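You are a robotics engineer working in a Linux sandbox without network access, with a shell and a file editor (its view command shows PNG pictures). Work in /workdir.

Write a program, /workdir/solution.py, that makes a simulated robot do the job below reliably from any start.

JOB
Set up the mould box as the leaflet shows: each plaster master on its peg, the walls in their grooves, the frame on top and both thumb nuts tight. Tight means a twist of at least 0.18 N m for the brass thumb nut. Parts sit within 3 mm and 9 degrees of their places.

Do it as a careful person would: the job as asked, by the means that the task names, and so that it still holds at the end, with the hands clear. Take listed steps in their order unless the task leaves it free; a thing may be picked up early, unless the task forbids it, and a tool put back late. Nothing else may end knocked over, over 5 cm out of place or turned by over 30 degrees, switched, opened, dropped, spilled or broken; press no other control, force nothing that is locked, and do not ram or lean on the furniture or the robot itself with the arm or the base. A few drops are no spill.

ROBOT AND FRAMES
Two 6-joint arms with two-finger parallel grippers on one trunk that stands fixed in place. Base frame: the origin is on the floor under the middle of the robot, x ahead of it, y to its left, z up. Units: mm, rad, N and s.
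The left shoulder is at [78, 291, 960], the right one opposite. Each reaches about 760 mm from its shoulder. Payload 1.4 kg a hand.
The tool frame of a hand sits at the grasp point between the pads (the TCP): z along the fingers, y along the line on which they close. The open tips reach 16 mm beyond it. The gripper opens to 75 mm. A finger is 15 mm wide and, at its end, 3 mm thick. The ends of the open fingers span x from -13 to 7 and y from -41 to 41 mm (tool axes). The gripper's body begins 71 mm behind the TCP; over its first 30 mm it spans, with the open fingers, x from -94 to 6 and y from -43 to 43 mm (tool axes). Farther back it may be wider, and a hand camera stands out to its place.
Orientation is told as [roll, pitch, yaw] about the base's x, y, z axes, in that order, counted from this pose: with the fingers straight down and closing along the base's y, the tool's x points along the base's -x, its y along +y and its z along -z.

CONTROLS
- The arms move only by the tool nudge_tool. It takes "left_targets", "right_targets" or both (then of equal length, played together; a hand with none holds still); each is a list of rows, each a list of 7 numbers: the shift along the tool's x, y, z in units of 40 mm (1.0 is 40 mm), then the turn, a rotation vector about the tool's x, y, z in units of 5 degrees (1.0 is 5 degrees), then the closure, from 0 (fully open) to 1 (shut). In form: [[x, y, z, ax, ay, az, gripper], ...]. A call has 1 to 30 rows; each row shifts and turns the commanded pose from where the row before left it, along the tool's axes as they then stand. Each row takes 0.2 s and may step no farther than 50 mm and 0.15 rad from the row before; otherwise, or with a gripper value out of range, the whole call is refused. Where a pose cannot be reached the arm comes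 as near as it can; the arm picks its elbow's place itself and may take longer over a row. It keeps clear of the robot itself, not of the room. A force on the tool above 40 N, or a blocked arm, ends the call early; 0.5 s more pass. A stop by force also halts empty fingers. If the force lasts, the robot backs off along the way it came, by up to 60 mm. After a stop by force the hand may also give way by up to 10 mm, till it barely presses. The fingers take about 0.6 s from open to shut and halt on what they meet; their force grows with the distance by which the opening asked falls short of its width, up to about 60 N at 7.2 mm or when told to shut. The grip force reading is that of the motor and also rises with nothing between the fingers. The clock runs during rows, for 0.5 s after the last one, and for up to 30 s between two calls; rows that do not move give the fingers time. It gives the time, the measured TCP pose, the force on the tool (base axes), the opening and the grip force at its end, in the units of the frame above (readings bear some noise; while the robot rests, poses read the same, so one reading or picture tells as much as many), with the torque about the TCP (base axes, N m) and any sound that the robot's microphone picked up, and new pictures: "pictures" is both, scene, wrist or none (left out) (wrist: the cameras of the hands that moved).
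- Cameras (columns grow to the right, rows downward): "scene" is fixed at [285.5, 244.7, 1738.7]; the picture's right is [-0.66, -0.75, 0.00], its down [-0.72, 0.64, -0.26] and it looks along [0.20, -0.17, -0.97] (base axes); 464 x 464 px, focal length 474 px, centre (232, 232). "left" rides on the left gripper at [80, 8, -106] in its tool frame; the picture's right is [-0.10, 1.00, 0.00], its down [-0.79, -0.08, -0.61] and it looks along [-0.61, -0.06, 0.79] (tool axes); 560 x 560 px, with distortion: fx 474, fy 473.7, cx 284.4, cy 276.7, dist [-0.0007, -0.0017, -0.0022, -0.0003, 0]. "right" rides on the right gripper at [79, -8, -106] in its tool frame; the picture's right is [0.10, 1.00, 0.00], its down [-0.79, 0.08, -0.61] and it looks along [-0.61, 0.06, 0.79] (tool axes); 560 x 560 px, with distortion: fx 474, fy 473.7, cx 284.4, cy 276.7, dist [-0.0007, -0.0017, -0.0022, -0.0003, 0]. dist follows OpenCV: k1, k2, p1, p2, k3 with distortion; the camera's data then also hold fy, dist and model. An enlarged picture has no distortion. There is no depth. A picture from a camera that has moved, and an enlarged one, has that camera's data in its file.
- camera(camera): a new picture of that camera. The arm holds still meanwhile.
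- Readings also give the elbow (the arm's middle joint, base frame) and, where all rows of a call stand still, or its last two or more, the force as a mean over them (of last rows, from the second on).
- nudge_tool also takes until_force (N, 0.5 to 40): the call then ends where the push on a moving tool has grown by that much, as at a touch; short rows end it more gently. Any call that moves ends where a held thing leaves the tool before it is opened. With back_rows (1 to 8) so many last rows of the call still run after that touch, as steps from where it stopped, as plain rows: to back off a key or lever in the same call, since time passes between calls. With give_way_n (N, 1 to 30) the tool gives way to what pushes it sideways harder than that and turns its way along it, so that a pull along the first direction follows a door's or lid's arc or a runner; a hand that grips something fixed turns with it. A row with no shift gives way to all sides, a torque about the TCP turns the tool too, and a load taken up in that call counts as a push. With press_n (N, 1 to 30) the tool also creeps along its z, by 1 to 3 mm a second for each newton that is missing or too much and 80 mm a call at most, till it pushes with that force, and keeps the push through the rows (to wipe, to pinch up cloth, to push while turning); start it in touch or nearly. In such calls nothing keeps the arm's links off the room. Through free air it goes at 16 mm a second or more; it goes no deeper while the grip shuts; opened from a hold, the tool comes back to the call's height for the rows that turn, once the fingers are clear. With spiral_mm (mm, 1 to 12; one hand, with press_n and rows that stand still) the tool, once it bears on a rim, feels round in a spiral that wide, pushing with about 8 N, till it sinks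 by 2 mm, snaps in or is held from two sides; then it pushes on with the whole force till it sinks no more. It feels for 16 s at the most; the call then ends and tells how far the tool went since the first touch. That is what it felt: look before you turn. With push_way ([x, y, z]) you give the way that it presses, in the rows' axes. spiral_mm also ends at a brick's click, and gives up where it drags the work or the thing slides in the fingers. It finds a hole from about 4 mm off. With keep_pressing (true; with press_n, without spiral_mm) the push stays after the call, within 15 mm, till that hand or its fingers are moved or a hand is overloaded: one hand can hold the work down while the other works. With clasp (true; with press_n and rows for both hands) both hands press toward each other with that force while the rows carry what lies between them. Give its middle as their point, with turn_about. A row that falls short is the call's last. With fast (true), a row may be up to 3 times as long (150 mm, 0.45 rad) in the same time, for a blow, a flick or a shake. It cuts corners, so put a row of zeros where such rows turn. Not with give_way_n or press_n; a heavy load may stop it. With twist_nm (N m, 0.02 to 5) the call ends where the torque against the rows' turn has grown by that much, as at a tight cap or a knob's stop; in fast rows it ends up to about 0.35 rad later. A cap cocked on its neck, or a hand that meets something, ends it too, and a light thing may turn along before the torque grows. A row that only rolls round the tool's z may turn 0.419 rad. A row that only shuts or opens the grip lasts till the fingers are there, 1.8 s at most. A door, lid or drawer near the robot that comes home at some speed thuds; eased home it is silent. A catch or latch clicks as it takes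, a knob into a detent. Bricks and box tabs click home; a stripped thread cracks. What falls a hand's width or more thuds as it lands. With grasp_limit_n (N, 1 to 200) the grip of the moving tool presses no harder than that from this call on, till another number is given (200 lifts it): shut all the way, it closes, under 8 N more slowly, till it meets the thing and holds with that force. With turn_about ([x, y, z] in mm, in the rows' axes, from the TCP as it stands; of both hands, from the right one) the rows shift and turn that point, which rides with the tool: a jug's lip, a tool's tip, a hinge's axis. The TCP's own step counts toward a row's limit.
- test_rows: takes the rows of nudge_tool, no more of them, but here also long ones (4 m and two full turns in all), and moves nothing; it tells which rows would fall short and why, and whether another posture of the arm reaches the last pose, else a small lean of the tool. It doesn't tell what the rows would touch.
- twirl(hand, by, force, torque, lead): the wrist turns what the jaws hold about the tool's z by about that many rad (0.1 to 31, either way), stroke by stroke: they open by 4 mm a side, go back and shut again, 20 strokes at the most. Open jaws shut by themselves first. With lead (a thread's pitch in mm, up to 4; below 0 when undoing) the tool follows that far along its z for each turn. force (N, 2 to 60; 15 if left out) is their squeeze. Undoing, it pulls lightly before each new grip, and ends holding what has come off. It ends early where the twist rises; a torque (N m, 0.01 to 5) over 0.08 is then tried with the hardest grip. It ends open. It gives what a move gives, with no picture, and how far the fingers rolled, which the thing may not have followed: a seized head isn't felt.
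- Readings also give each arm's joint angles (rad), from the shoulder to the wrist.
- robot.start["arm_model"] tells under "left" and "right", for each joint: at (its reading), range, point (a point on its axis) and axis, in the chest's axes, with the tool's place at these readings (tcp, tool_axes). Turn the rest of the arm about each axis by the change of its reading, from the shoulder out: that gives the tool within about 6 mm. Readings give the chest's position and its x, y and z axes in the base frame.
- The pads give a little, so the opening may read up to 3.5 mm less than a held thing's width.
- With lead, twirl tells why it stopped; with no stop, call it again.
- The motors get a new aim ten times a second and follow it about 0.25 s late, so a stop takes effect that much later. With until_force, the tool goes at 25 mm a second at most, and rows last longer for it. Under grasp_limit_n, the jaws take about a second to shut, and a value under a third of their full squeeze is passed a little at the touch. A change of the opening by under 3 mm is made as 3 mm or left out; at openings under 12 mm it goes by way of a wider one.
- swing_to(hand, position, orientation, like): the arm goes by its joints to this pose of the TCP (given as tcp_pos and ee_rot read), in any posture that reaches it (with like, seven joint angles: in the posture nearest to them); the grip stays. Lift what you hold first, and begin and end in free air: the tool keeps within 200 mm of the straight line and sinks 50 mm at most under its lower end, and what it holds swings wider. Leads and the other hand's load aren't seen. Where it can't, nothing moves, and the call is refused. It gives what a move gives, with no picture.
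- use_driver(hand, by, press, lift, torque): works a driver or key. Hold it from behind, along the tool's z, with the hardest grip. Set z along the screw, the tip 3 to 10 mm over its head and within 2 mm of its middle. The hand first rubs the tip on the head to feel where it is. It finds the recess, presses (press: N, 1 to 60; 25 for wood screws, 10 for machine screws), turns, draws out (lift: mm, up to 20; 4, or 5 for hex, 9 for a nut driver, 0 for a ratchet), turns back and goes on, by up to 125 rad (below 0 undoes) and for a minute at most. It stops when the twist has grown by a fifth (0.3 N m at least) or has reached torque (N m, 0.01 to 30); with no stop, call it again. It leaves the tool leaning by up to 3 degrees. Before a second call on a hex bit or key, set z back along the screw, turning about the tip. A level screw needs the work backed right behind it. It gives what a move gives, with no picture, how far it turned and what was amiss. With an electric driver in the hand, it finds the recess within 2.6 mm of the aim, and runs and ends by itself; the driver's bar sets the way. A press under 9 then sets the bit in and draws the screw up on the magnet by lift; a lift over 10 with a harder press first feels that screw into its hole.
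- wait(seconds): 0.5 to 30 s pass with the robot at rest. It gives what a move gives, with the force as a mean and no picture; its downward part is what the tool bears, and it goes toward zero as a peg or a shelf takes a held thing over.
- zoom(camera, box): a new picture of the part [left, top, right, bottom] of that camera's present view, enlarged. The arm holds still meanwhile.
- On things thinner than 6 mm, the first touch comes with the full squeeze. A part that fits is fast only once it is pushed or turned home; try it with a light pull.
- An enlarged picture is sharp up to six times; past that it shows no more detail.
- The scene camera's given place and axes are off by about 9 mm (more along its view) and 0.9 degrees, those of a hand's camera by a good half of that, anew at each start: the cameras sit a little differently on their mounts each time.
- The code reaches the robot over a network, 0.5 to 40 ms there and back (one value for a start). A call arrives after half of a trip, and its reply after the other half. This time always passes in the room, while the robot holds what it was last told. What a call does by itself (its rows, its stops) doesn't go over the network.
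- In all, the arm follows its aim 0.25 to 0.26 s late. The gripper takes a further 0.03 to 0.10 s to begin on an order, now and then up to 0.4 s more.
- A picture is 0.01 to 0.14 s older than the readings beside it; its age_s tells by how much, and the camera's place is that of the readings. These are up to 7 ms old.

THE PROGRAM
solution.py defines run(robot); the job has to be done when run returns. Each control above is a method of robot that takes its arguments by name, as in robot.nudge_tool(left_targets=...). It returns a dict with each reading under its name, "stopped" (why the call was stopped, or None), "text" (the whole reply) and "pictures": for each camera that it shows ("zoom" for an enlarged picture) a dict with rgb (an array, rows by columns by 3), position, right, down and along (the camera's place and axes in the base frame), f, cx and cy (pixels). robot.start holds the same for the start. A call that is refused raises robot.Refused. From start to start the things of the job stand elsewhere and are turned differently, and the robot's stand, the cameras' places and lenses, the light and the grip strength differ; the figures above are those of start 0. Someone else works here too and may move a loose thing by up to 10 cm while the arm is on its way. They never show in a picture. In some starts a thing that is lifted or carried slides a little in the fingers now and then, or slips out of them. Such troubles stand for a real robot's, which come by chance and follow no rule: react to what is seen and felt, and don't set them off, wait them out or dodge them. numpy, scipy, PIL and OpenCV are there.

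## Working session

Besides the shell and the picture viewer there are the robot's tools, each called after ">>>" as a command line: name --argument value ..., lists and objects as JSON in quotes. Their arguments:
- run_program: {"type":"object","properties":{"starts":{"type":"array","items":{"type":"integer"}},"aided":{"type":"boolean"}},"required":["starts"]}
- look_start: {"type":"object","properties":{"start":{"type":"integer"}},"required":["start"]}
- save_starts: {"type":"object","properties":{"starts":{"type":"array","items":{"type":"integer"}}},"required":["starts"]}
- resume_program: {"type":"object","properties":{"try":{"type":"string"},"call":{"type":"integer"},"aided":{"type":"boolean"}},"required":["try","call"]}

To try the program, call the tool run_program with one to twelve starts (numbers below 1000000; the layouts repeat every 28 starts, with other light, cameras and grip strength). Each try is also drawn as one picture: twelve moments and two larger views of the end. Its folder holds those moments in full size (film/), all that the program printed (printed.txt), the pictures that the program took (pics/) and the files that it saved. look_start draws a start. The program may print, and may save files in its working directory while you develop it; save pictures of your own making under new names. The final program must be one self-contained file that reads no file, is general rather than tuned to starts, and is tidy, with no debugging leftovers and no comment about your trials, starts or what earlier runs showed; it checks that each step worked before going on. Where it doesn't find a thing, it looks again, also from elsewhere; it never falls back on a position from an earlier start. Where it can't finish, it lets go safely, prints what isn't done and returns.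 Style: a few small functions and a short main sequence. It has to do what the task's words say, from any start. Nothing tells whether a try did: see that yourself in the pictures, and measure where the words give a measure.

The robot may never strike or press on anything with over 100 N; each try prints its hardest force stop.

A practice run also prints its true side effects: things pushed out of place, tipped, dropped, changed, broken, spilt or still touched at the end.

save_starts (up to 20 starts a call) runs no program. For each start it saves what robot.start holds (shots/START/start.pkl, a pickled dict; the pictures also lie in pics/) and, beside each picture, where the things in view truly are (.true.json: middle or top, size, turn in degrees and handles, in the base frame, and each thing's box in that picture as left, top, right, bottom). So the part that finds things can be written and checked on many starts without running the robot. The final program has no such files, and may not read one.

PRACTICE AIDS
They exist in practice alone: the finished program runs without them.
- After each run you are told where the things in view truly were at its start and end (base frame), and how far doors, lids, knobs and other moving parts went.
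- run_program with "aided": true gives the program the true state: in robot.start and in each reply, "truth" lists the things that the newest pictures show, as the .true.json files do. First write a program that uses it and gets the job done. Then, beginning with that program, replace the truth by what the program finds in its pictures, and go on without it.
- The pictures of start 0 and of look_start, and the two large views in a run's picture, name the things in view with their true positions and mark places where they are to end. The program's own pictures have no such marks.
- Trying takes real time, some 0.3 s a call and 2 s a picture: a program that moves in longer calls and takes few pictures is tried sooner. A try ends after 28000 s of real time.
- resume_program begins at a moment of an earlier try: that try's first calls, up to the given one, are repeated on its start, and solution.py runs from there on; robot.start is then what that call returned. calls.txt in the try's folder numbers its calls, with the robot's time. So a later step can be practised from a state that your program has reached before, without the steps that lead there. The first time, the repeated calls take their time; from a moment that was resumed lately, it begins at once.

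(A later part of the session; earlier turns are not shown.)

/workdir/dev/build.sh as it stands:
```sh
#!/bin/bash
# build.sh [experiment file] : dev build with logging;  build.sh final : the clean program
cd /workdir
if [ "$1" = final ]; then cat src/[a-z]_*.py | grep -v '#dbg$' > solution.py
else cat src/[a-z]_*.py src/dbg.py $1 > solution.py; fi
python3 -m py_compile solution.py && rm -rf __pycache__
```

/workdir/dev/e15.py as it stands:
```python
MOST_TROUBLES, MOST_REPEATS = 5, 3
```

View /workdir/v/a.png

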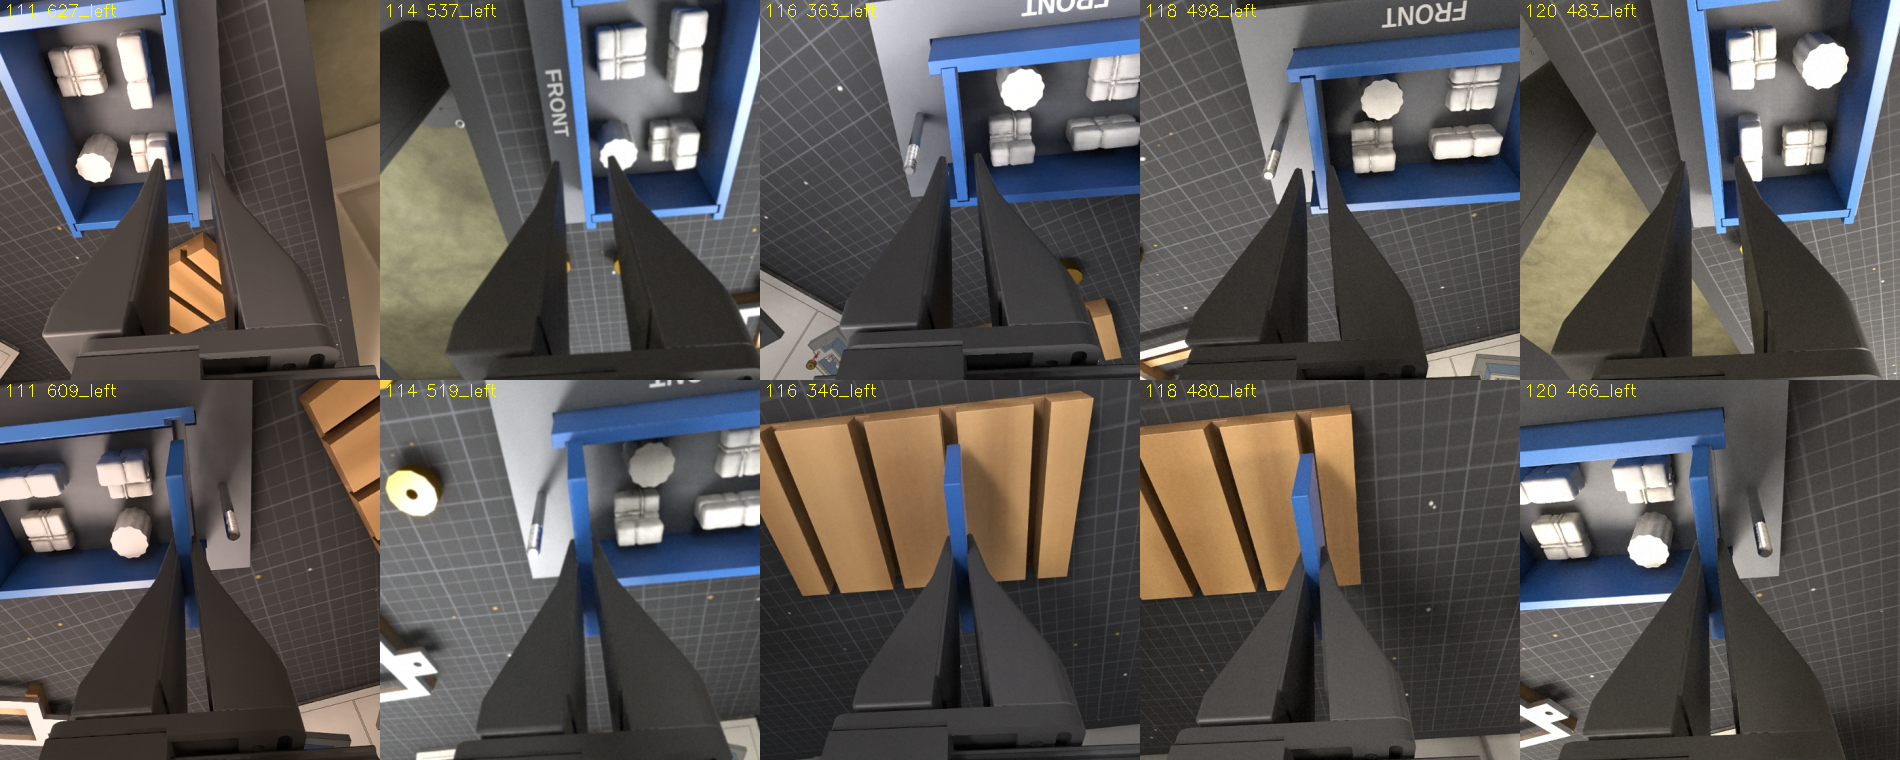

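```bash
cd /workdir; cmp solution.py bak/final_049.py && dev/build.sh dev/e15.py
```

```text
(no output)
```

>>> run_program --starts '[109,110,111,121,122,123,124,125,126,127,128,129]' --aided true

```text
start 109: the program ran to its end; ended at 1796 s after 1113 calls; force stops 0; side effects: none; picture: runs/050_start109/film.png
truly, at the start (base frame, mm): grooved mould plate middle [514.0, 173.0, 776.0], turned -77.0 degrees; wall block master middle [462.0, 309.0, 749.0], turned -14.0 degrees; double step master middle [381.0, 190.0, 751.0], turned -134.0 degrees; fluted column master middle [648.0, 125.0, 752.0], turned 38.0 degrees; floor square master middle [696.0, 169.0, 746.0], turned 135.0 degrees; long mould wall middle [562.0, 407.0, 767.0], turned -116.0 degrees; short mould wall middle [486.0, 443.0, 767.0], turned -116.0 degrees; long mould wall middle [524.0, 425.0, 767.0], turned -116.0 degrees; short mould wall middle [448.0, 461.0, 767.0], turned -116.0 degrees; clamping frame middle [559.0, -109.0, 757.0], turned -93.0 degrees; brass thumb nut middle [454.0, -87.0, 747.0], turned 32.0 degrees; brass thumb nut middle [449.0, -164.0, 747.0], turned 113.0 degrees; ribbed parts rest middle [559.0, -109.0, 747.0], turned -93.0 degrees; door middle [-100.0, 772.0, 999.0], turned to 0.0 degrees (shut 0.0, open 100.0); slotted parts holder middle [505.0, 434.0, 749.0], turned -116.0 degrees
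truly, at the end (base frame, mm): grooved mould plate middle [403.0, 137.0, 776.0], turned -100.0 degrees; wall block master middle [424.0, 159.0, 763.0], turned -100.0 degrees; double step master middle [413.0, 107.0, 765.0], turned -100.0 degrees; fluted column master middle [381.0, 117.0, 766.0], turned 122.0 degrees; floor square master middle [392.0, 167.0, 760.0], turned 170.0 degrees; long mould wall middle [364.0, 144.0, 770.0], turned 80.0 degrees; short mould wall middle [413.0, 195.0, 770.0], turned 170.0 degrees; long mould wall middle [441.0, 131.0, 770.0], turned -100.0 degrees; clamping frame middle [402.0, 137.0, 795.0], turned -100.0 degrees; brass thumb nut middle [417.0, 217.0, 805.0], turned -11.0 degrees; brass thumb nut middle [389.0, 57.0, 805.0], turned 82.0 degrees; slotted parts holder middle [499.0, 436.0, 749.0], turned -115.0 degrees
truly, parts that move: door turns from 0 (shut) to 100 (open) degrees: 0 at the start, 0 to 0 on the way, 0 at the end
Trying again: the double step has moved.
Trying again: the double step has moved.
Trying again: the left hand lost its load or met something.
The mould box is set up.

start 110: the program ran to its end; ended at 1323 s after 853 calls; force stops 0; side effects: none; picture: runs/050_start110/film.png
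truly, at the start (base frame, mm): grooved mould plate middle [392.0, 133.0, 776.0], turned -157.0 degrees; wall block master middle [361.0, 365.0, 749.0], turned -132.0 degrees; double step master middle [340.0, 3.0, 751.0], turned 18.0 degrees; fluted column master middle [248.0, 39.0, 752.0], turned 74.0 degrees; floor square master middle [413.0, -88.0, 746.0], turned 4.0 degrees; long mould wall middle [563.0, 322.0, 767.0], turned -82.0 degrees; short mould wall middle [480.0, 311.0, 767.0], turned -82.0 degrees; long mould wall middle [522.0, 316.0, 767.0], turned -82.0 degrees; short mould wall middle [439.0, 305.0, 767.0], turned -82.0 degrees; clamping frame middle [523.0, -139.0, 757.0], turned -76.0 degrees; brass thumb nut middle [335.0, -116.0, 747.0], turned -64.0 degrees; brass thumb nut middle [340.0, -189.0, 747.0], turned 108.0 degrees; ribbed parts rest middle [523.0, -139.0, 747.0], turned -76.0 degrees; slotted parts holder middle [501.0, 314.0, 749.0], turned -82.0 degrees
truly, at the end (base frame, mm): grooved mould plate middle [339.0, 49.0, 776.0], turned 141.0 degrees; wall block master middle [348.0, 20.0, 763.0], turned 141.0 degrees; double step master middle [307.0, 56.0, 765.0], turned 141.0 degrees; fluted column master middle [332.0, 79.0, 766.0], turned -172.0 degrees; floor square master middle [370.0, 44.0, 760.0], turned 141.0 degrees; long mould wall middle [363.0, 80.0, 770.0], turned -39.0 degrees; short mould wall middle [384.0, 12.0, 770.0], turned 51.0 degrees; long mould wall middle [314.0, 19.0, 770.0], turned 141.0 degrees; short mould wall middle [292.0, 86.0, 770.0], turned 51.0 degrees; clamping frame middle [338.0, 48.0, 795.0], turned -39.0 degrees; brass thumb nut middle [276.0, 100.0, 805.0], turned 55.0 degrees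; brass thumb nut middle [402.0, -1.0, 805.0], turned -169.0 degrees; slotted parts holder middle [482.0, 310.0, 749.0], turned -82.0 degrees; ribbed parts rest middle [523.0, -139.0, 747.0], turned -76.0 degrees
The mould box is set up.

start 111: the program ran to its end; ended at 1765 s after 1106 calls; force stops 0; side effects: none; picture: runs/050_start111/film.png
truly, at the start (base frame, mm): grooved mould plate middle [597.0, 55.0, 776.0], turned 88.0 degrees; wall block master middle [479.0, 57.0, 749.0], turned 127.0 degrees; double step master middle [338.0, 269.0, 751.0], turned -53.0 degrees; fluted column master middle [350.0, 41.0, 752.0], turned -172.0 degrees; floor square master middle [425.0, -9.0, 746.0], turned -1.0 degrees; long mould wall middle [537.0, 283.0, 767.0], turned -72.0 degrees; short mould wall middle [457.0, 257.0, 767.0], turned -72.0 degrees; long mould wall middle [497.0, 270.0, 767.0], turned -72.0 degrees; short mould wall middle [417.0, 245.0, 767.0], turned -72.0 degrees; clamping frame middle [592.0, -181.0, 757.0], turned -117.0 degrees; brass thumb nut middle [477.0, 5.0, 747.0], turned -149.0 degrees; brass thumb nut middle [439.0, -98.0, 747.0], turned 38.0 degrees; slotted parts holder middle [477.0, 264.0, 749.0], turned -72.0 degrees; ribbed parts rest middle [592.0, -181.0, 747.0], turned -117.0 degrees
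truly, at the end (base frame, mm): grooved mould plate middle [415.0, 67.0, 776.0], turned 76.0 degrees; wall block master middle [393.0, 46.0, 763.0], turned -104.0 degrees; double step master middle [407.0, 98.0, 765.0], turned 76.0 degrees; fluted column master middle [439.0, 86.0, 766.0], turned -46.0 degrees; floor square master middle [424.0, 36.0, 760.0], turned 166.0 degrees; long mould wall middle [453.0, 58.0, 770.0], turned -104.0 degrees; short mould wall middle [429.0, 124.0, 770.0], turned -14.0 degrees; long mould wall middle [377.0, 76.0, 770.0], turned 76.0 degrees; clamping frame middle [414.0, 66.0, 795.0], turned -104.0 degrees; brass thumb nut middle [396.0, -12.0, 805.0], turned 176.0 degrees; brass thumb nut middle [435.0, 146.0, 805.0], turned -156.0 degrees; slotted parts holder middle [477.0, 264.0, 749.0], turned -73.0 degrees; ribbed parts rest middle [589.0, -184.0, 747.0], turned -118.0 degrees
Trying again: the floor square is not where it was.
The mould box is set up.

start 121: the program ran to its end; ended at 1373 s after 911 calls; force stops 0; side effects: none; picture: runs/050_start121/film.png
truly, at the start (base frame, mm): grooved mould plate middle [450.0, 55.0, 776.0], turned -83.0 degrees; wall block master middle [639.0, 401.0, 749.0], turned 15.0 degrees; double step master middle [385.0, 208.0, 751.0], turned 58.0 degrees; fluted column master middle [328.0, -189.0, 752.0], turned -76.0 degrees; floor square master middle [301.0, 80.0, 746.0], turned 165.0 degrees; long mould wall middle [604.0, 230.0, 767.0], turned -102.0 degrees; short mould wall middle [522.0, 247.0, 767.0], turned -102.0 degrees; long mould wall middle [563.0, 239.0, 767.0], turned -102.0 degrees; short mould wall middle [481.0, 256.0, 767.0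], turned -102.0 degrees; clamping frame middle [553.0, -190.0, 757.0], turned -79.0 degrees; brass thumb nut middle [375.0, -156.0, 747.0], turned 93.0 degrees; brass thumb nut middle [458.0, -269.0, 747.0], turned 95.0 degrees; ribbed parts rest middle [553.0, -190.0, 747.0], turned -79.0 degrees; slotted parts holder middle [542.0, 243.0, 749.0], turned -102.0 degrees
truly, at the end (base frame, mm): grooved mould plate middle [363.0, 44.0, 776.0], turned -46.0 degrees; wall block master middle [357.0, 75.0, 763.0], turned -46.0 degrees; double step master middle [393.0, 35.0, 765.0], turned -46.0 degrees; fluted column master middle [365.0, 13.0, 766.0], turned -89.0 degrees; floor square master middle [332.0, 53.0, 760.0], turned -136.0 degrees; long mould wall middle [334.0, 17.0, 770.0], turned 134.0 degrees; short mould wall middle [322.0, 87.0, 770.0], turned -136.0 degrees; long mould wall middle [391.0, 71.0, 770.0], turned -46.0 degrees; short mould wall middle [403.0, 2.0, 770.0], turned -136.0 degrees; clamping frame middle [362.0, 44.0, 795.0], turned -46.0 degrees; brass thumb nut middle [307.0, 103.0, 805.0], turned -33.0 degrees; brass thumb nut middle [419.0, -14.0, 805.0], turned 77.0 degrees; slotted parts holder middle [531.0, 245.0, 749.0], turned -102.0 degrees; ribbed parts rest middle [553.0, -190.0, 747.0], turned -79.0 degrees
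The mould box is set up.

start 122: the program ran to its end; ended at 1517 s after 950 calls; force stops 0; side effects: none; picture: runs/050_start122/film.png
truly, at the start (base frame, mm): grooved mould plate middle [366.0, 143.0, 776.0], turned -145.0 degrees; wall block master middle [309.0, 325.0, 749.0], turned 121.0 degrees; double step master middle [364.0, 350.0, 751.0], turned 161.0 degrees; fluted column master middle [566.0, 111.0, 752.0], turned 65.0 degrees; floor square master middle [555.0, 49.0, 746.0], turned 152.0 degrees; long mould wall middle [550.0, 346.0, 767.0], turned -94.0 degrees; short mould wall middle [466.0, 352.0, 767.0], turned -94.0 degrees; long mould wall middle [508.0, 349.0, 767.0], turned -94.0 degrees; short mould wall middle [424.0, 354.0, 767.0], turned -94.0 degrees; clamping frame middle [488.0, -96.0, 757.0], turned -87.0 degrees; brass thumb nut middle [516.0, 205.0, 747.0], turned 96.0 degrees; brass thumb nut middle [396.0, -50.0, 747.0], turned 178.0 degrees; slotted parts holder middle [487.0, 350.0, 749.0], turned -94.0 degrees; ribbed parts rest middle [488.0, -96.0, 747.0], turned -87.0 degrees; leaflet middle [721.0, 74.0, 873.0], turned -91.0 degrees
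truly, at the end (base frame, mm): grooved mould plate middle [362.0, 105.0, 776.0], turned 148.0 degrees; wall block master middle [375.0, 77.0, 763.0], turned -32.0 degrees; double step master middle [330.0, 107.0, 765.0], turned 148.0 degrees; fluted column master middle [351.0, 134.0, 766.0], turned 2.0 degrees; floor square master middle [394.0, 104.0, 760.0], turned -32.0 degrees; long mould wall middle [383.0, 139.0, 770.0], turned -32.0 degrees; short mould wall middle [312.0, 136.0, 770.0], turned -121.0 degrees; long mould wall middle [342.0, 72.0, 770.0], turned 148.0 degrees; short mould wall middle [413.0, 75.0, 770.0], turned 58.0 degrees; clamping frame middle [362.0, 106.0, 795.0], turned -32.0 degrees; brass thumb nut middle [431.0, 63.0, 805.0], turned -38.0 degrees; brass thumb nut middle [293.0, 148.0, 805.0], turned -179.0 degrees; slotted parts holder middle [487.0, 350.0, 749.0], turned -94.0 degrees; ribbed parts rest middle [488.0, -96.0, 747.0], turned -87.0 degrees
Trying again: the thumb nut is not where it was.
The mould box is set up.

start 123: the program ran to its end; ended at 1364 s after 892 calls; force stops 0; side effects: none; picture: runs/050_start123/film.png
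truly, at the start (base frame, mm): grooved mould plate middle [516.0, 152.0, 776.0], turned -96.0 degrees; wall block master middle [621.0, 461.0, 749.0], turned 64.0 degrees; double step master middle [621.0, 277.0, 751.0], turned 35.0 degrees; fluted column master middle [443.0, 298.0, 752.0], turned -18.0 degrees; floor square master middle [668.0, 141.0, 746.0], turned 164.0 degrees; long mould wall middle [539.0, 410.0, 767.0], turned -89.0 degrees; short mould wall middle [455.0, 409.0, 767.0], turned -89.0 degrees; long mould wall middle [497.0, 410.0, 767.0], turned -89.0 degrees; short mould wall middle [413.0, 408.0, 767.0], turned -89.0 degrees; clamping frame middle [648.0, -81.0, 757.0], turned -92.0 degrees; brass thumb nut middle [381.0, 179.0, 747.0], turned 136.0 degrees; brass thumb nut middle [415.0, -121.0, 747.0], turned 3.0 degrees; slotted parts holder middle [476.0, 409.0, 749.0], turned -89.0 degrees; ribbed parts rest middle [648.0, -81.0, 747.0], turned -92.0 degrees
truly, at the end (base frame, mm): grooved mould plate middle [437.0, 93.0, 776.0], turned -120.0 degrees; wall block master middle [465.0, 107.0, 763.0], turned 60.0 degrees; double step master middle [437.0, 61.0, 765.0], turned -120.0 degrees; fluted column master middle [409.0, 82.0, 766.0], turned -135.0 degrees; floor square master middle [438.0, 125.0, 760.0], turned -30.0 degrees; long mould wall middle [404.0, 113.0, 770.0], turned 60.0 degrees; short mould wall middle [467.0, 144.0, 770.0], turned 150.0 degrees; clamping frame middle [438.0, 92.0, 795.0], turned -120.0 degrees; brass thumb nut middle [478.0, 163.0, 805.0], turned 49.0 degrees; brass thumb nut middle [397.0, 23.0, 805.0], turned 104.0 degrees; slotted parts holder middle [476.0, 409.0, 749.0], turned -89.0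 degrees
The mould box is set up.

start 124: the program ran to its end; ended at 1598 s after 1008 calls; force stops 0; side effects: none; picture: runs/050_start124/film.png
truly, at the start (base frame, mm): grooved mould plate middle [464.0, 142.0, 776.0], turned -9.0 degrees; wall block master middle [562.0, -48.0, 749.0], turned 69.0 degrees; double step master middle [389.0, 290.0, 751.0], turned -18.0 degrees; fluted column master middle [532.0, 8.0, 752.0], turned -19.0 degrees; floor square master middle [511.0, -79.0, 746.0], turned 9.0 degrees; long mould wall middle [640.0, 290.0, 767.0], turned -90.0 degrees; short mould wall middle [556.0, 290.0, 767.0], turned -90.0 degrees; long mould wall middle [598.0, 290.0, 767.0], turned -90.0 degrees; short mould wall middle [514.0, 290.0, 767.0], turned -90.0 degrees; clamping frame middle [594.0, -189.0, 757.0], turned -86.0 degrees; brass thumb nut middle [391.0, -107.0, 747.0], turned -164.0 degrees; brass thumb nut middle [468.0, -139.0, 747.0], turned -52.0 degrees; door middle [-100.0, 672.0, 999.0], turned to 0.0 degrees (shut 0.0, open 100.0); ribbed parts rest middle [594.0, -189.0, 747.0], turned -86.0 degrees
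truly, at the end (base frame, mm): grooved mould plate middle [416.0, 34.0, 776.0], turned -58.0 degrees; wall block master middle [417.0, 65.0, 763.0], turned -58.0 degrees; double step master middle [444.0, 18.0, 765.0], turned -59.0 degrees; fluted column master middle [413.0, 3.0, 766.0], turned -89.0 degrees; floor square master middle [387.0, 49.0, 760.0], turned 32.0 degrees; long mould wall middle [383.0, 14.0, 770.0], turned 122.0 degrees; short mould wall middle [386.0, 85.0, 770.0], turned 31.0 degrees; long mould wall middle [449.0, 55.0, 770.0], turned -58.0 degrees; short mould wall middle [448.0, -16.0, 770.0], turned 31.0 degrees; clamping frame middle [417.0, 34.0, 795.0], turned -59.0 degrees; brass thumb nut middle [374.0, 103.0, 805.0], turned 138.0 degrees; brass thumb nut middle [458.0, -35.0, 805.0], turned 42.0 degrees; slotted parts holder middle [567.0, 291.0, 749.0], turned -90.0 degrees; ribbed parts rest middle [594.0, -189.0, 747.0], turned -86.0 degrees
truly, parts that move: door turns from 0 (shut) to 100 (open) degrees: 0 at the start, 0 to 0 on the way, 0 at the end
Trying again: the wall block is not where it was.
The mould box is set up.

start 125: the program ran to its end; ended at 1241 s after 555 calls; force stops 0; side effects: none; picture: runs/050_start125/film.png
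truly, at the start (base frame, mm): grooved mould plate middle [344.0, 193.0, 776.0], turned -101.0 degrees; wall block master middle [497.0, 468.0, 749.0], turned -3.0 degrees; double step master middle [448.0, 499.0, 751.0], turned -179.0 degrees; fluted column master middle [704.0, -1.0, 752.0], turned -129.0 degrees; floor square master middle [620.0, 165.0, 746.0], turned 171.0 degrees; long mould wall middle [597.0, 382.0, 767.0], turned -83.0 degrees; short mould wall middle [514.0, 372.0, 767.0], turned -83.0 degrees; long mould wall middle [555.0, 377.0, 767.0], turned -83.0 degrees; short mould wall middle [472.0, 367.0, 767.0], turned -83.0 degrees; clamping frame middle [515.0, -75.0, 757.0], turned -85.0 degrees; brass thumb nut middle [474.0, 105.0, 747.0], turned -148.0 degrees; brass thumb nut middle [539.0, 206.0, 747.0], turned 151.0 degrees; ribbed parts rest middle [515.0, -75.0, 747.0], turned -85.0 degrees; slotted parts holder middle [535.0, 374.0, 749.0], turned -83.0 degrees; door middle [-150.0, 772.0, 999.0], turned to 0.0 degrees (shut 0.0, open 100.0)
truly, at the end (base frame, mm): grooved mould plate middle [371.0, 138.0, 776.0], turned -26.0 degrees; wall block master middle [355.0, 165.0, 763.0], turned -26.0 degrees; double step master middle [403.0, 139.0, 765.0], turned -26.0 degrees; fluted column master middle [494.0, 197.0, 752.0], turned -41.0 degrees; floor square master middle [620.0, 165.0, 746.0], turned 171.0 degrees; long mould wall middle [597.0, 382.0, 767.0], turned -83.0 degrees; short mould wall middle [514.0, 372.0, 767.0], turned -83.0 degrees; long mould wall middle [555.0, 377.0, 767.0], turned -83.0 degrees; short mould wall middle [472.0, 367.0, 767.0], turned -83.0 degrees; clamping frame middle [515.0, -75.0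, 757.0], turned -85.0 degrees; brass thumb nut middle [495.0, 133.0, 747.0], turned 166.0 degrees; brass thumb nut middle [529.0, 213.0, 747.0], turned 146.0 degrees; slotted parts holder middle [535.0, 374.0, 749.0], turned -83.0 degrees; ribbed parts rest middle [515.0, -75.0, 747.0], turned -85.0 degrees
truly, parts that move: door turns from 0 (shut) to 100 (open) degrees: 0 at the start, 0 to 0 on the way, 0 at the end
Trying again: the column is not where it was.
Trying again: the plate is not where it was.
Trying again: the column rolled away.
Not done: the frame is not in its place; the long wall is not in its place; the long wall is not in its place; the short wall is not in its place; the short wall is not in its place; the column is not in its place; the floor square is not in its place; the thumb nut is not in its place; the thumb nut is not in its place; a thumb nut is not tight; a thumb nut is not tight.

start 126: the program ran to its end; ended at 1593 s after 1025 calls; force stops 0; side effects: none; picture: runs/050_start126/film.png
truly, at the start (base frame, mm): grooved mould plate middle [555.0, 12.0, 776.0], turned -136.0 degrees; wall block master middle [415.0, -8.0, 749.0], turned -82.0 degrees; double step master middle [411.0, 242.0, 751.0], turned -5.0 degrees; fluted column master middle [364.0, -162.0, 752.0], turned -176.0 degrees; floor square master middle [367.0, -289.0, 746.0], turned -168.0 degrees; long mould wall middle [673.0, 258.0, 767.0], turned -87.0 degrees; short mould wall middle [589.0, 254.0, 767.0], turned -87.0 degrees; long mould wall middle [631.0, 256.0, 767.0], turned -87.0 degrees; short mould wall middle [547.0, 252.0, 767.0], turned -87.0 degrees; clamping frame middle [553.0, -223.0, 757.0], turned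 -120.0 degrees; brass thumb nut middle [335.0, 31.0, 747.0], turned -70.0 degrees; brass thumb nut middle [387.0, -108.0, 747.0], turned 165.0 degrees; ribbed parts rest middle [553.0, -223.0, 747.0], turned -120.0 degrees; slotted parts holder middle [610.0, 255.0, 749.0], turned -87.0 degrees
truly, at the end (base frame, mm): grooved mould plate middle [417.0, 45.0, 776.0], turned -111.0 degrees; wall block master middle [442.0, 64.0, 763.0], turned -111.0 degrees; double step master middle [421.0, 14.0, 765.0], turned -111.0 degrees; fluted column master middle [391.0, 29.0, 766.0], turned -139.0 degrees; floor square master middle [412.0, 77.0, 760.0], turned -21.0 degrees; long mould wall middle [380.0, 60.0, 770.0], turned 69.0 degrees; short mould wall middle [439.0, 100.0, 770.0], turned -20.0 degrees; long mould wall middle [454.0, 31.0, 770.0], turned -111.0 degrees; short mould wall middle [397.0, -10.0, 770.0], turned 159.0 degrees; clamping frame middle [418.0, 46.0, 795.0], turned -111.0 degrees; brass thumb nut middle [446.0, 121.0, 805.0], turned -153.0 degrees; brass thumb nut middle [388.0, -30.0, 805.0], turned -138.0 degrees; ribbed parts rest middle [553.0, -223.0, 747.0], turned -120.0 degrees; slotted parts holder middle [601.0, 254.0, 749.0], turned -87.0 degrees
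Trying again: the column is not where it was.
The mould box is set up.

start 127: the program ran to its end; ended at 1451 s after 930 calls; force stops 0; side effects: none; picture: runs/050_start127/film.png
truly, at the start (base frame, mm): grooved mould plate middle [508.0, 93.0, 776.0], turned -91.0 degrees; wall block master middle [404.0, 90.0, 749.0], turned 133.0 degrees; double step master middle [361.0, 171.0, 751.0], turned 135.0 degrees; fluted column master middle [612.0, 145.0, 752.0], turned -90.0 degrees; floor square master middle [354.0, 96.0, 746.0], turned 70.0 degrees; long mould wall middle [493.0, 317.0, 767.0], turned -87.0 degrees; short mould wall middle [409.0, 314.0, 767.0], turned -87.0 degrees; long mould wall middle [451.0, 316.0, 767.0], turned -87.0 degrees; short mould wall middle [367.0, 312.0, 767.0], turned -87.0 degrees; clamping frame middle [529.0, -143.0, 757.0], turned -76.0 degrees; brass thumb nut middle [304.0, 90.0, 747.0], turned -28.0 degrees; brass thumb nut middle [387.0, 3.0, 747.0], turned 167.0 degrees; slotted parts holder middle [430.0, 315.0, 749.0], turned -87.0 degrees; ribbed parts rest middle [529.0, -143.0, 747.0], turned -76.0 degrees
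truly, at the end (base frame, mm): grooved mould plate middle [362.0, 16.0, 776.0], turned -140.0 degrees; wall block master middle [392.0, 20.0, 763.0], turned 40.0 degrees; double step master middle [350.0, -14.0, 765.0], turned -140.0 degrees; fluted column master middle [331.0, 15.0, 766.0], turned -19.0 degrees; floor square master middle [373.0, 46.0, 760.0], turned 130.0 degrees; long mould wall middle [337.0, 46.0, 770.0], turned 40.0 degrees; short mould wall middle [317.0, -22.0, 770.0], turned -50.0 degrees; long mould wall middle [388.0, -14.0, 770.0], turned -140.0 degrees; short mould wall middle [407.0, 54.0, 770.0], turned -50.0 degrees; clamping frame middle [362.0, 15.0, 795.0], turned 40.0 degrees; brass thumb nut middle [300.0, -37.0, 805.0], turned -165.0 degrees; brass thumb nut middle [424.0, 68.0, 805.0], turned -94.0 degrees; slotted parts holder middle [430.0, 315.0, 749.0], turned -88.0 degrees; ribbed parts rest middle [529.0, -143.0, 747.0], turned -76.0 degrees
The mould box is set up.

start 128: the program ran to its end; ended at 1509 s after 987 calls; force stops 0; side effects: none; picture: runs/050_start128/film.png
truly, at the start (base frame, mm): grooved mould plate middle [558.0, 102.0, 776.0], turned -94.0 degrees; wall block master middle [357.0, 204.0, 749.0], turned 13.0 degrees; double step master middle [366.0, 423.0, 751.0], turned -23.0 degrees; fluted column master middle [390.0, 71.0, 752.0], turned 140.0 degrees; floor square master middle [477.0, -54.0, 746.0], turned -133.0 degrees; long mould wall middle [581.0, 343.0, 767.0], turned -64.0 degrees; short mould wall middle [506.0, 306.0, 767.0], turned -64.0 degrees; long mould wall middle [543.0, 325.0, 767.0], turned -64.0 degrees; short mould wall middle [468.0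, 287.0, 767.0], turned -64.0 degrees; clamping frame middle [496.0, -209.0, 757.0], turned -75.0 degrees; brass thumb nut middle [410.0, 191.0, 747.0], turned 9.0 degrees; brass thumb nut middle [306.0, -9.0, 747.0], turned -82.0 degrees; ribbed parts rest middle [496.0, -209.0, 747.0], turned -75.0 degrees; door middle [-150.0, 672.0, 999.0], turned to 0.0 degrees (shut 0.0, open 100.0); slotted parts holder middle [525.0, 315.0, 749.0], turned -64.0 degrees
truly, at the end (base frame, mm): grooved mould plate middle [364.0, 30.0, 776.0], turned -143.0 degrees; wall block master middle [395.0, 32.0, 763.0], turned -143.0 degrees; double step master middle [350.0, 1.0, 765.0], turned -143.0 degrees; fluted column master middle [333.0, 31.0, 766.0], turned 56.0 degrees; floor square master middle [376.0, 60.0, 760.0], turned -143.0 degrees; long mould wall middle [340.0, 62.0, 770.0], turned 37.0 degrees; long mould wall middle [387.0, -1.0, 770.0], turned -143.0 degrees; short mould wall middle [411.0, 66.0, 770.0], turned -53.0 degrees; clamping frame middle [364.0, 30.0, 795.0], turned 37.0 degrees; brass thumb nut middle [428.0, 79.0, 805.0], turned 79.0 degrees; brass thumb nut middle [299.0, -18.0, 805.0], turned 173.0 degrees; slotted parts holder middle [524.0, 315.0, 749.0], turned -64.0 degrees; ribbed parts rest middle [496.0, -209.0, 747.0], turned -75.0 degrees
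truly, parts that move: door turns from 0 (shut) to 100 (open) degrees: 0 at the start, 0 to 0 on the way, 0 at the end
The mould box is set up.

start 129: the program ran to its end; ended at 1325 s after 875 calls; force stops 0; side effects: none; picture: runs/050_start129/film.png
truly, at the start (base frame, mm): grooved mould plate middle [477.0, 19.0, 776.0], turned 101.0 degrees; wall block master middle [267.0, 214.0, 749.0], turned -147.0 degrees; double step master middle [358.0, -37.0, 751.0], turned -169.0 degrees; fluted column master middle [317.0, 62.0, 752.0], turned 83.0 degrees; floor square master middle [248.0, -5.0, 746.0], turned 72.0 degrees; long mould wall middle [509.0, 278.0, 767.0], turned -57.0 degrees; short mould wall middle [439.0, 232.0, 767.0], turned -57.0 degrees; long mould wall middle [474.0, 255.0, 767.0], turned -57.0 degrees; short mould wall middle [404.0, 209.0, 767.0], turned -57.0 degrees; clamping frame middle [482.0, -266.0, 757.0], turned -82.0 degrees; brass thumb nut middle [268.0, -163.0, 747.0], turned -23.0 degrees; brass thumb nut middle [386.0, -186.0, 747.0], turned 138.0 degrees; slotted parts holder middle [456.0, 244.0, 749.0], turned -57.0 degrees; ribbed parts rest middle [482.0, -266.0, 747.0], turned -82.0 degrees
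truly, at the end (base frame, mm): grooved mould plate middle [339.0, -27.0, 776.0], turned 40.0 degrees; wall block master middle [308.0, -30.0, 763.0], turned -140.0 degrees; double step master middle [351.0, 2.0, 765.0], turned 39.0 degrees; fluted column master middle [369.0, -27.0, 766.0], turned 63.0 degrees; floor square master middle [328.0, -58.0, 760.0], turned 129.0 degrees; long mould wall middle [364.0, -57.0, 770.0], turned -140.0 degrees; short mould wall middle [384.0, 11.0, 770.0], turned -50.0 degrees; long mould wall middle [314.0, 3.0, 770.0], turned 40.0 degrees; clamping frame middle [338.0, -27.0, 795.0], turned 40.0 degrees; brass thumb nut middle [401.0, 24.0, 805.0], turned -102.0 degrees; brass thumb nut middle [276.0, -79.0, 805.0], turned 22.0 degrees; slotted parts holder middle [456.0, 244.0, 749.0], turned -57.0 degrees; ribbed parts rest middle [482.0, -266.0, 747.0], turned -82.0 degrees
The mould box is set up.
```

```bash
cd /workdir && ls bak | tail -5 && grep -E "TROUBLE|INSPECT|found|rolled|not where" runs/050_start125/log.txt | head -50; cat runs/050_start125/printed.txt | tail -30
```

```text
final_049.py
src_ctx3
src_ctx4a
src_ctx5a
src_ctx6
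62  found wall block 0.92 T[0.0,1.2,0.5 y1 t0]
62  found double step 0.84 T[0.1,1.3,0.0 y-1 t0]
62  found column 0.95 T[0.2,1.0,0.0 y8 t0]
62  found floor square 0.82 T[-0.1,1.5,0.0 y0 t0]
62  found thumb nut 0.85 T[0.1,1.6,0.5 y6 t0]
62  found thumb nut 0.83 T[0.0,1.0,0.5 y-10 t0]
173 TROUBLE Lost('the column is not where it was')
235  found column 0.64 T[-52.1,2.8,0.0 y-13 t0]
235  found floor square 0.52 T[-52.6,2.9,0.0 y1 t0]
235  found thumb nut 0.59 T[-51.4,1.3,0.5 y12 t0]
235  found thumb nut 0.79 T[-51.3,1.3,0.5 y-6 t0]
249 INSPECT long wall 0.46 tilt 0.22 (545.5,383.3,767.1) 744.99 T[-9.5,6.3,0.1 y0 t0]
261 INSPECT long wall 0.41 tilt 0.49 (494.7,382.7,767.5) 745.1 T[-60.3,5.7,0.5 y0 t0]
274 INSPECT short wall 0.36 tilt 6.13 (457.2,361.1,767.7) 745.37 T[-14.8,-5.9,0.7 y-0 t0]
286 INSPECT short wall 0.39 tilt 2.41 (455.8,361,767.6) 745.37 T[-16.2,-6.0,0.6 y-0 t0]
298 INSPECT column (498,210,755) 0.63 tilt 0.28 (506.7,196.7,752.2) T[-51.3,1.7,0.2 y-9 t0]
319 TROUBLE Lost('the plate is not where it was')
390  found column 0.56 T[-52.5,52.3,0.0 y12 t0]
390  found floor square 0.37 T[-2607.7,-180.3,0.0 y9 t0]
390  found thumb nut 0.58 T[-51.4,52.9,0.5 y-13 t0]
390  found thumb nut 0.21 T[-2461.7,-120.3,0.5 y-2 t0]
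404 INSPECT long wall 0.35 tilt 103.3 (570.7,494.6,744) 735.62 T[-26.3,112.6,-23.0 y-1 t0]
416 INSPECT long wall 0.35 tilt 128.9 (503.5,428.9,776) 759.24 T[-51.5,51.9,9.0 y0 t0]
428 INSPECT short wall 0.31 tilt 6.39 (466.4,424.1,763.8) 741.07 T[-5.6,57.1,-3.2 y0 t0]
440 INSPECT short wall 0.29 tilt 11.41 (466,424.3,768.1) 745.04 T[-6.0,57.3,1.1 y0 t0]
452 INSPECT column (432,262,755) 0.47 tilt 61.82 (472.6,209,753.9) T[-21.4,12.0,1.9 y8 t0]
464 INSPECT floor square (432,262,755) 0 tilt 0.0 (-1987.7,-15.3,746) T[-2607.7,-180.3,0.0 y9 t0]
480 INSPECT floor square (498,-76,748) 0.42 tilt 65.55 (483.3,-118.8,769) T[-136.7,-283.8,23.0 y11 t0]
496 INSPECT floor square (486,50,755) 0.22 tilt 59.29 (470.4,68.1,754.7) T[-149.6,-96.9,8.7 y10 t0]
508 INSPECT thumb nut (458,288,748) 0 tilt 0.0 (-1987.7,-15.3,747.5) T[-2482.7,-148.3,0.5 y14 t0]
525 INSPECT thumb nut (460,118,748) 0.22 tilt 175.83 (489.7,119.9,760.2) T[-5.3,-13.1,13.2 y-13 t0]
539 INSPECT thumb nut (516,224,748) 0 tilt 0.0 (-1987.7,-15.3,747.5) T[-2482.7,-148.3,0.5 y14 t0]
551 INSPECT column (460.3,224.3,753.9) 0.2 tilt 15.23 (509.7,222.6,761.1) T[15.7,25.6,9.1 y15 t0]
551 TROUBLE Lost('the column rolled away')
Trying again: the column is not where it was.
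Trying again: the plate is not where it was.
Trying again: the column rolled away.
Not done: the frame is not in its place; the long wall is not in its place; the long wall is not in its place; the short wall is not in its place; the short wall is not in its place; the column is not in its place; the floor square is not in its place; the thumb nut is not in its place; the thumb nut is not in its place; a thumb nut is not tight; a thumb nut is not tight.
```

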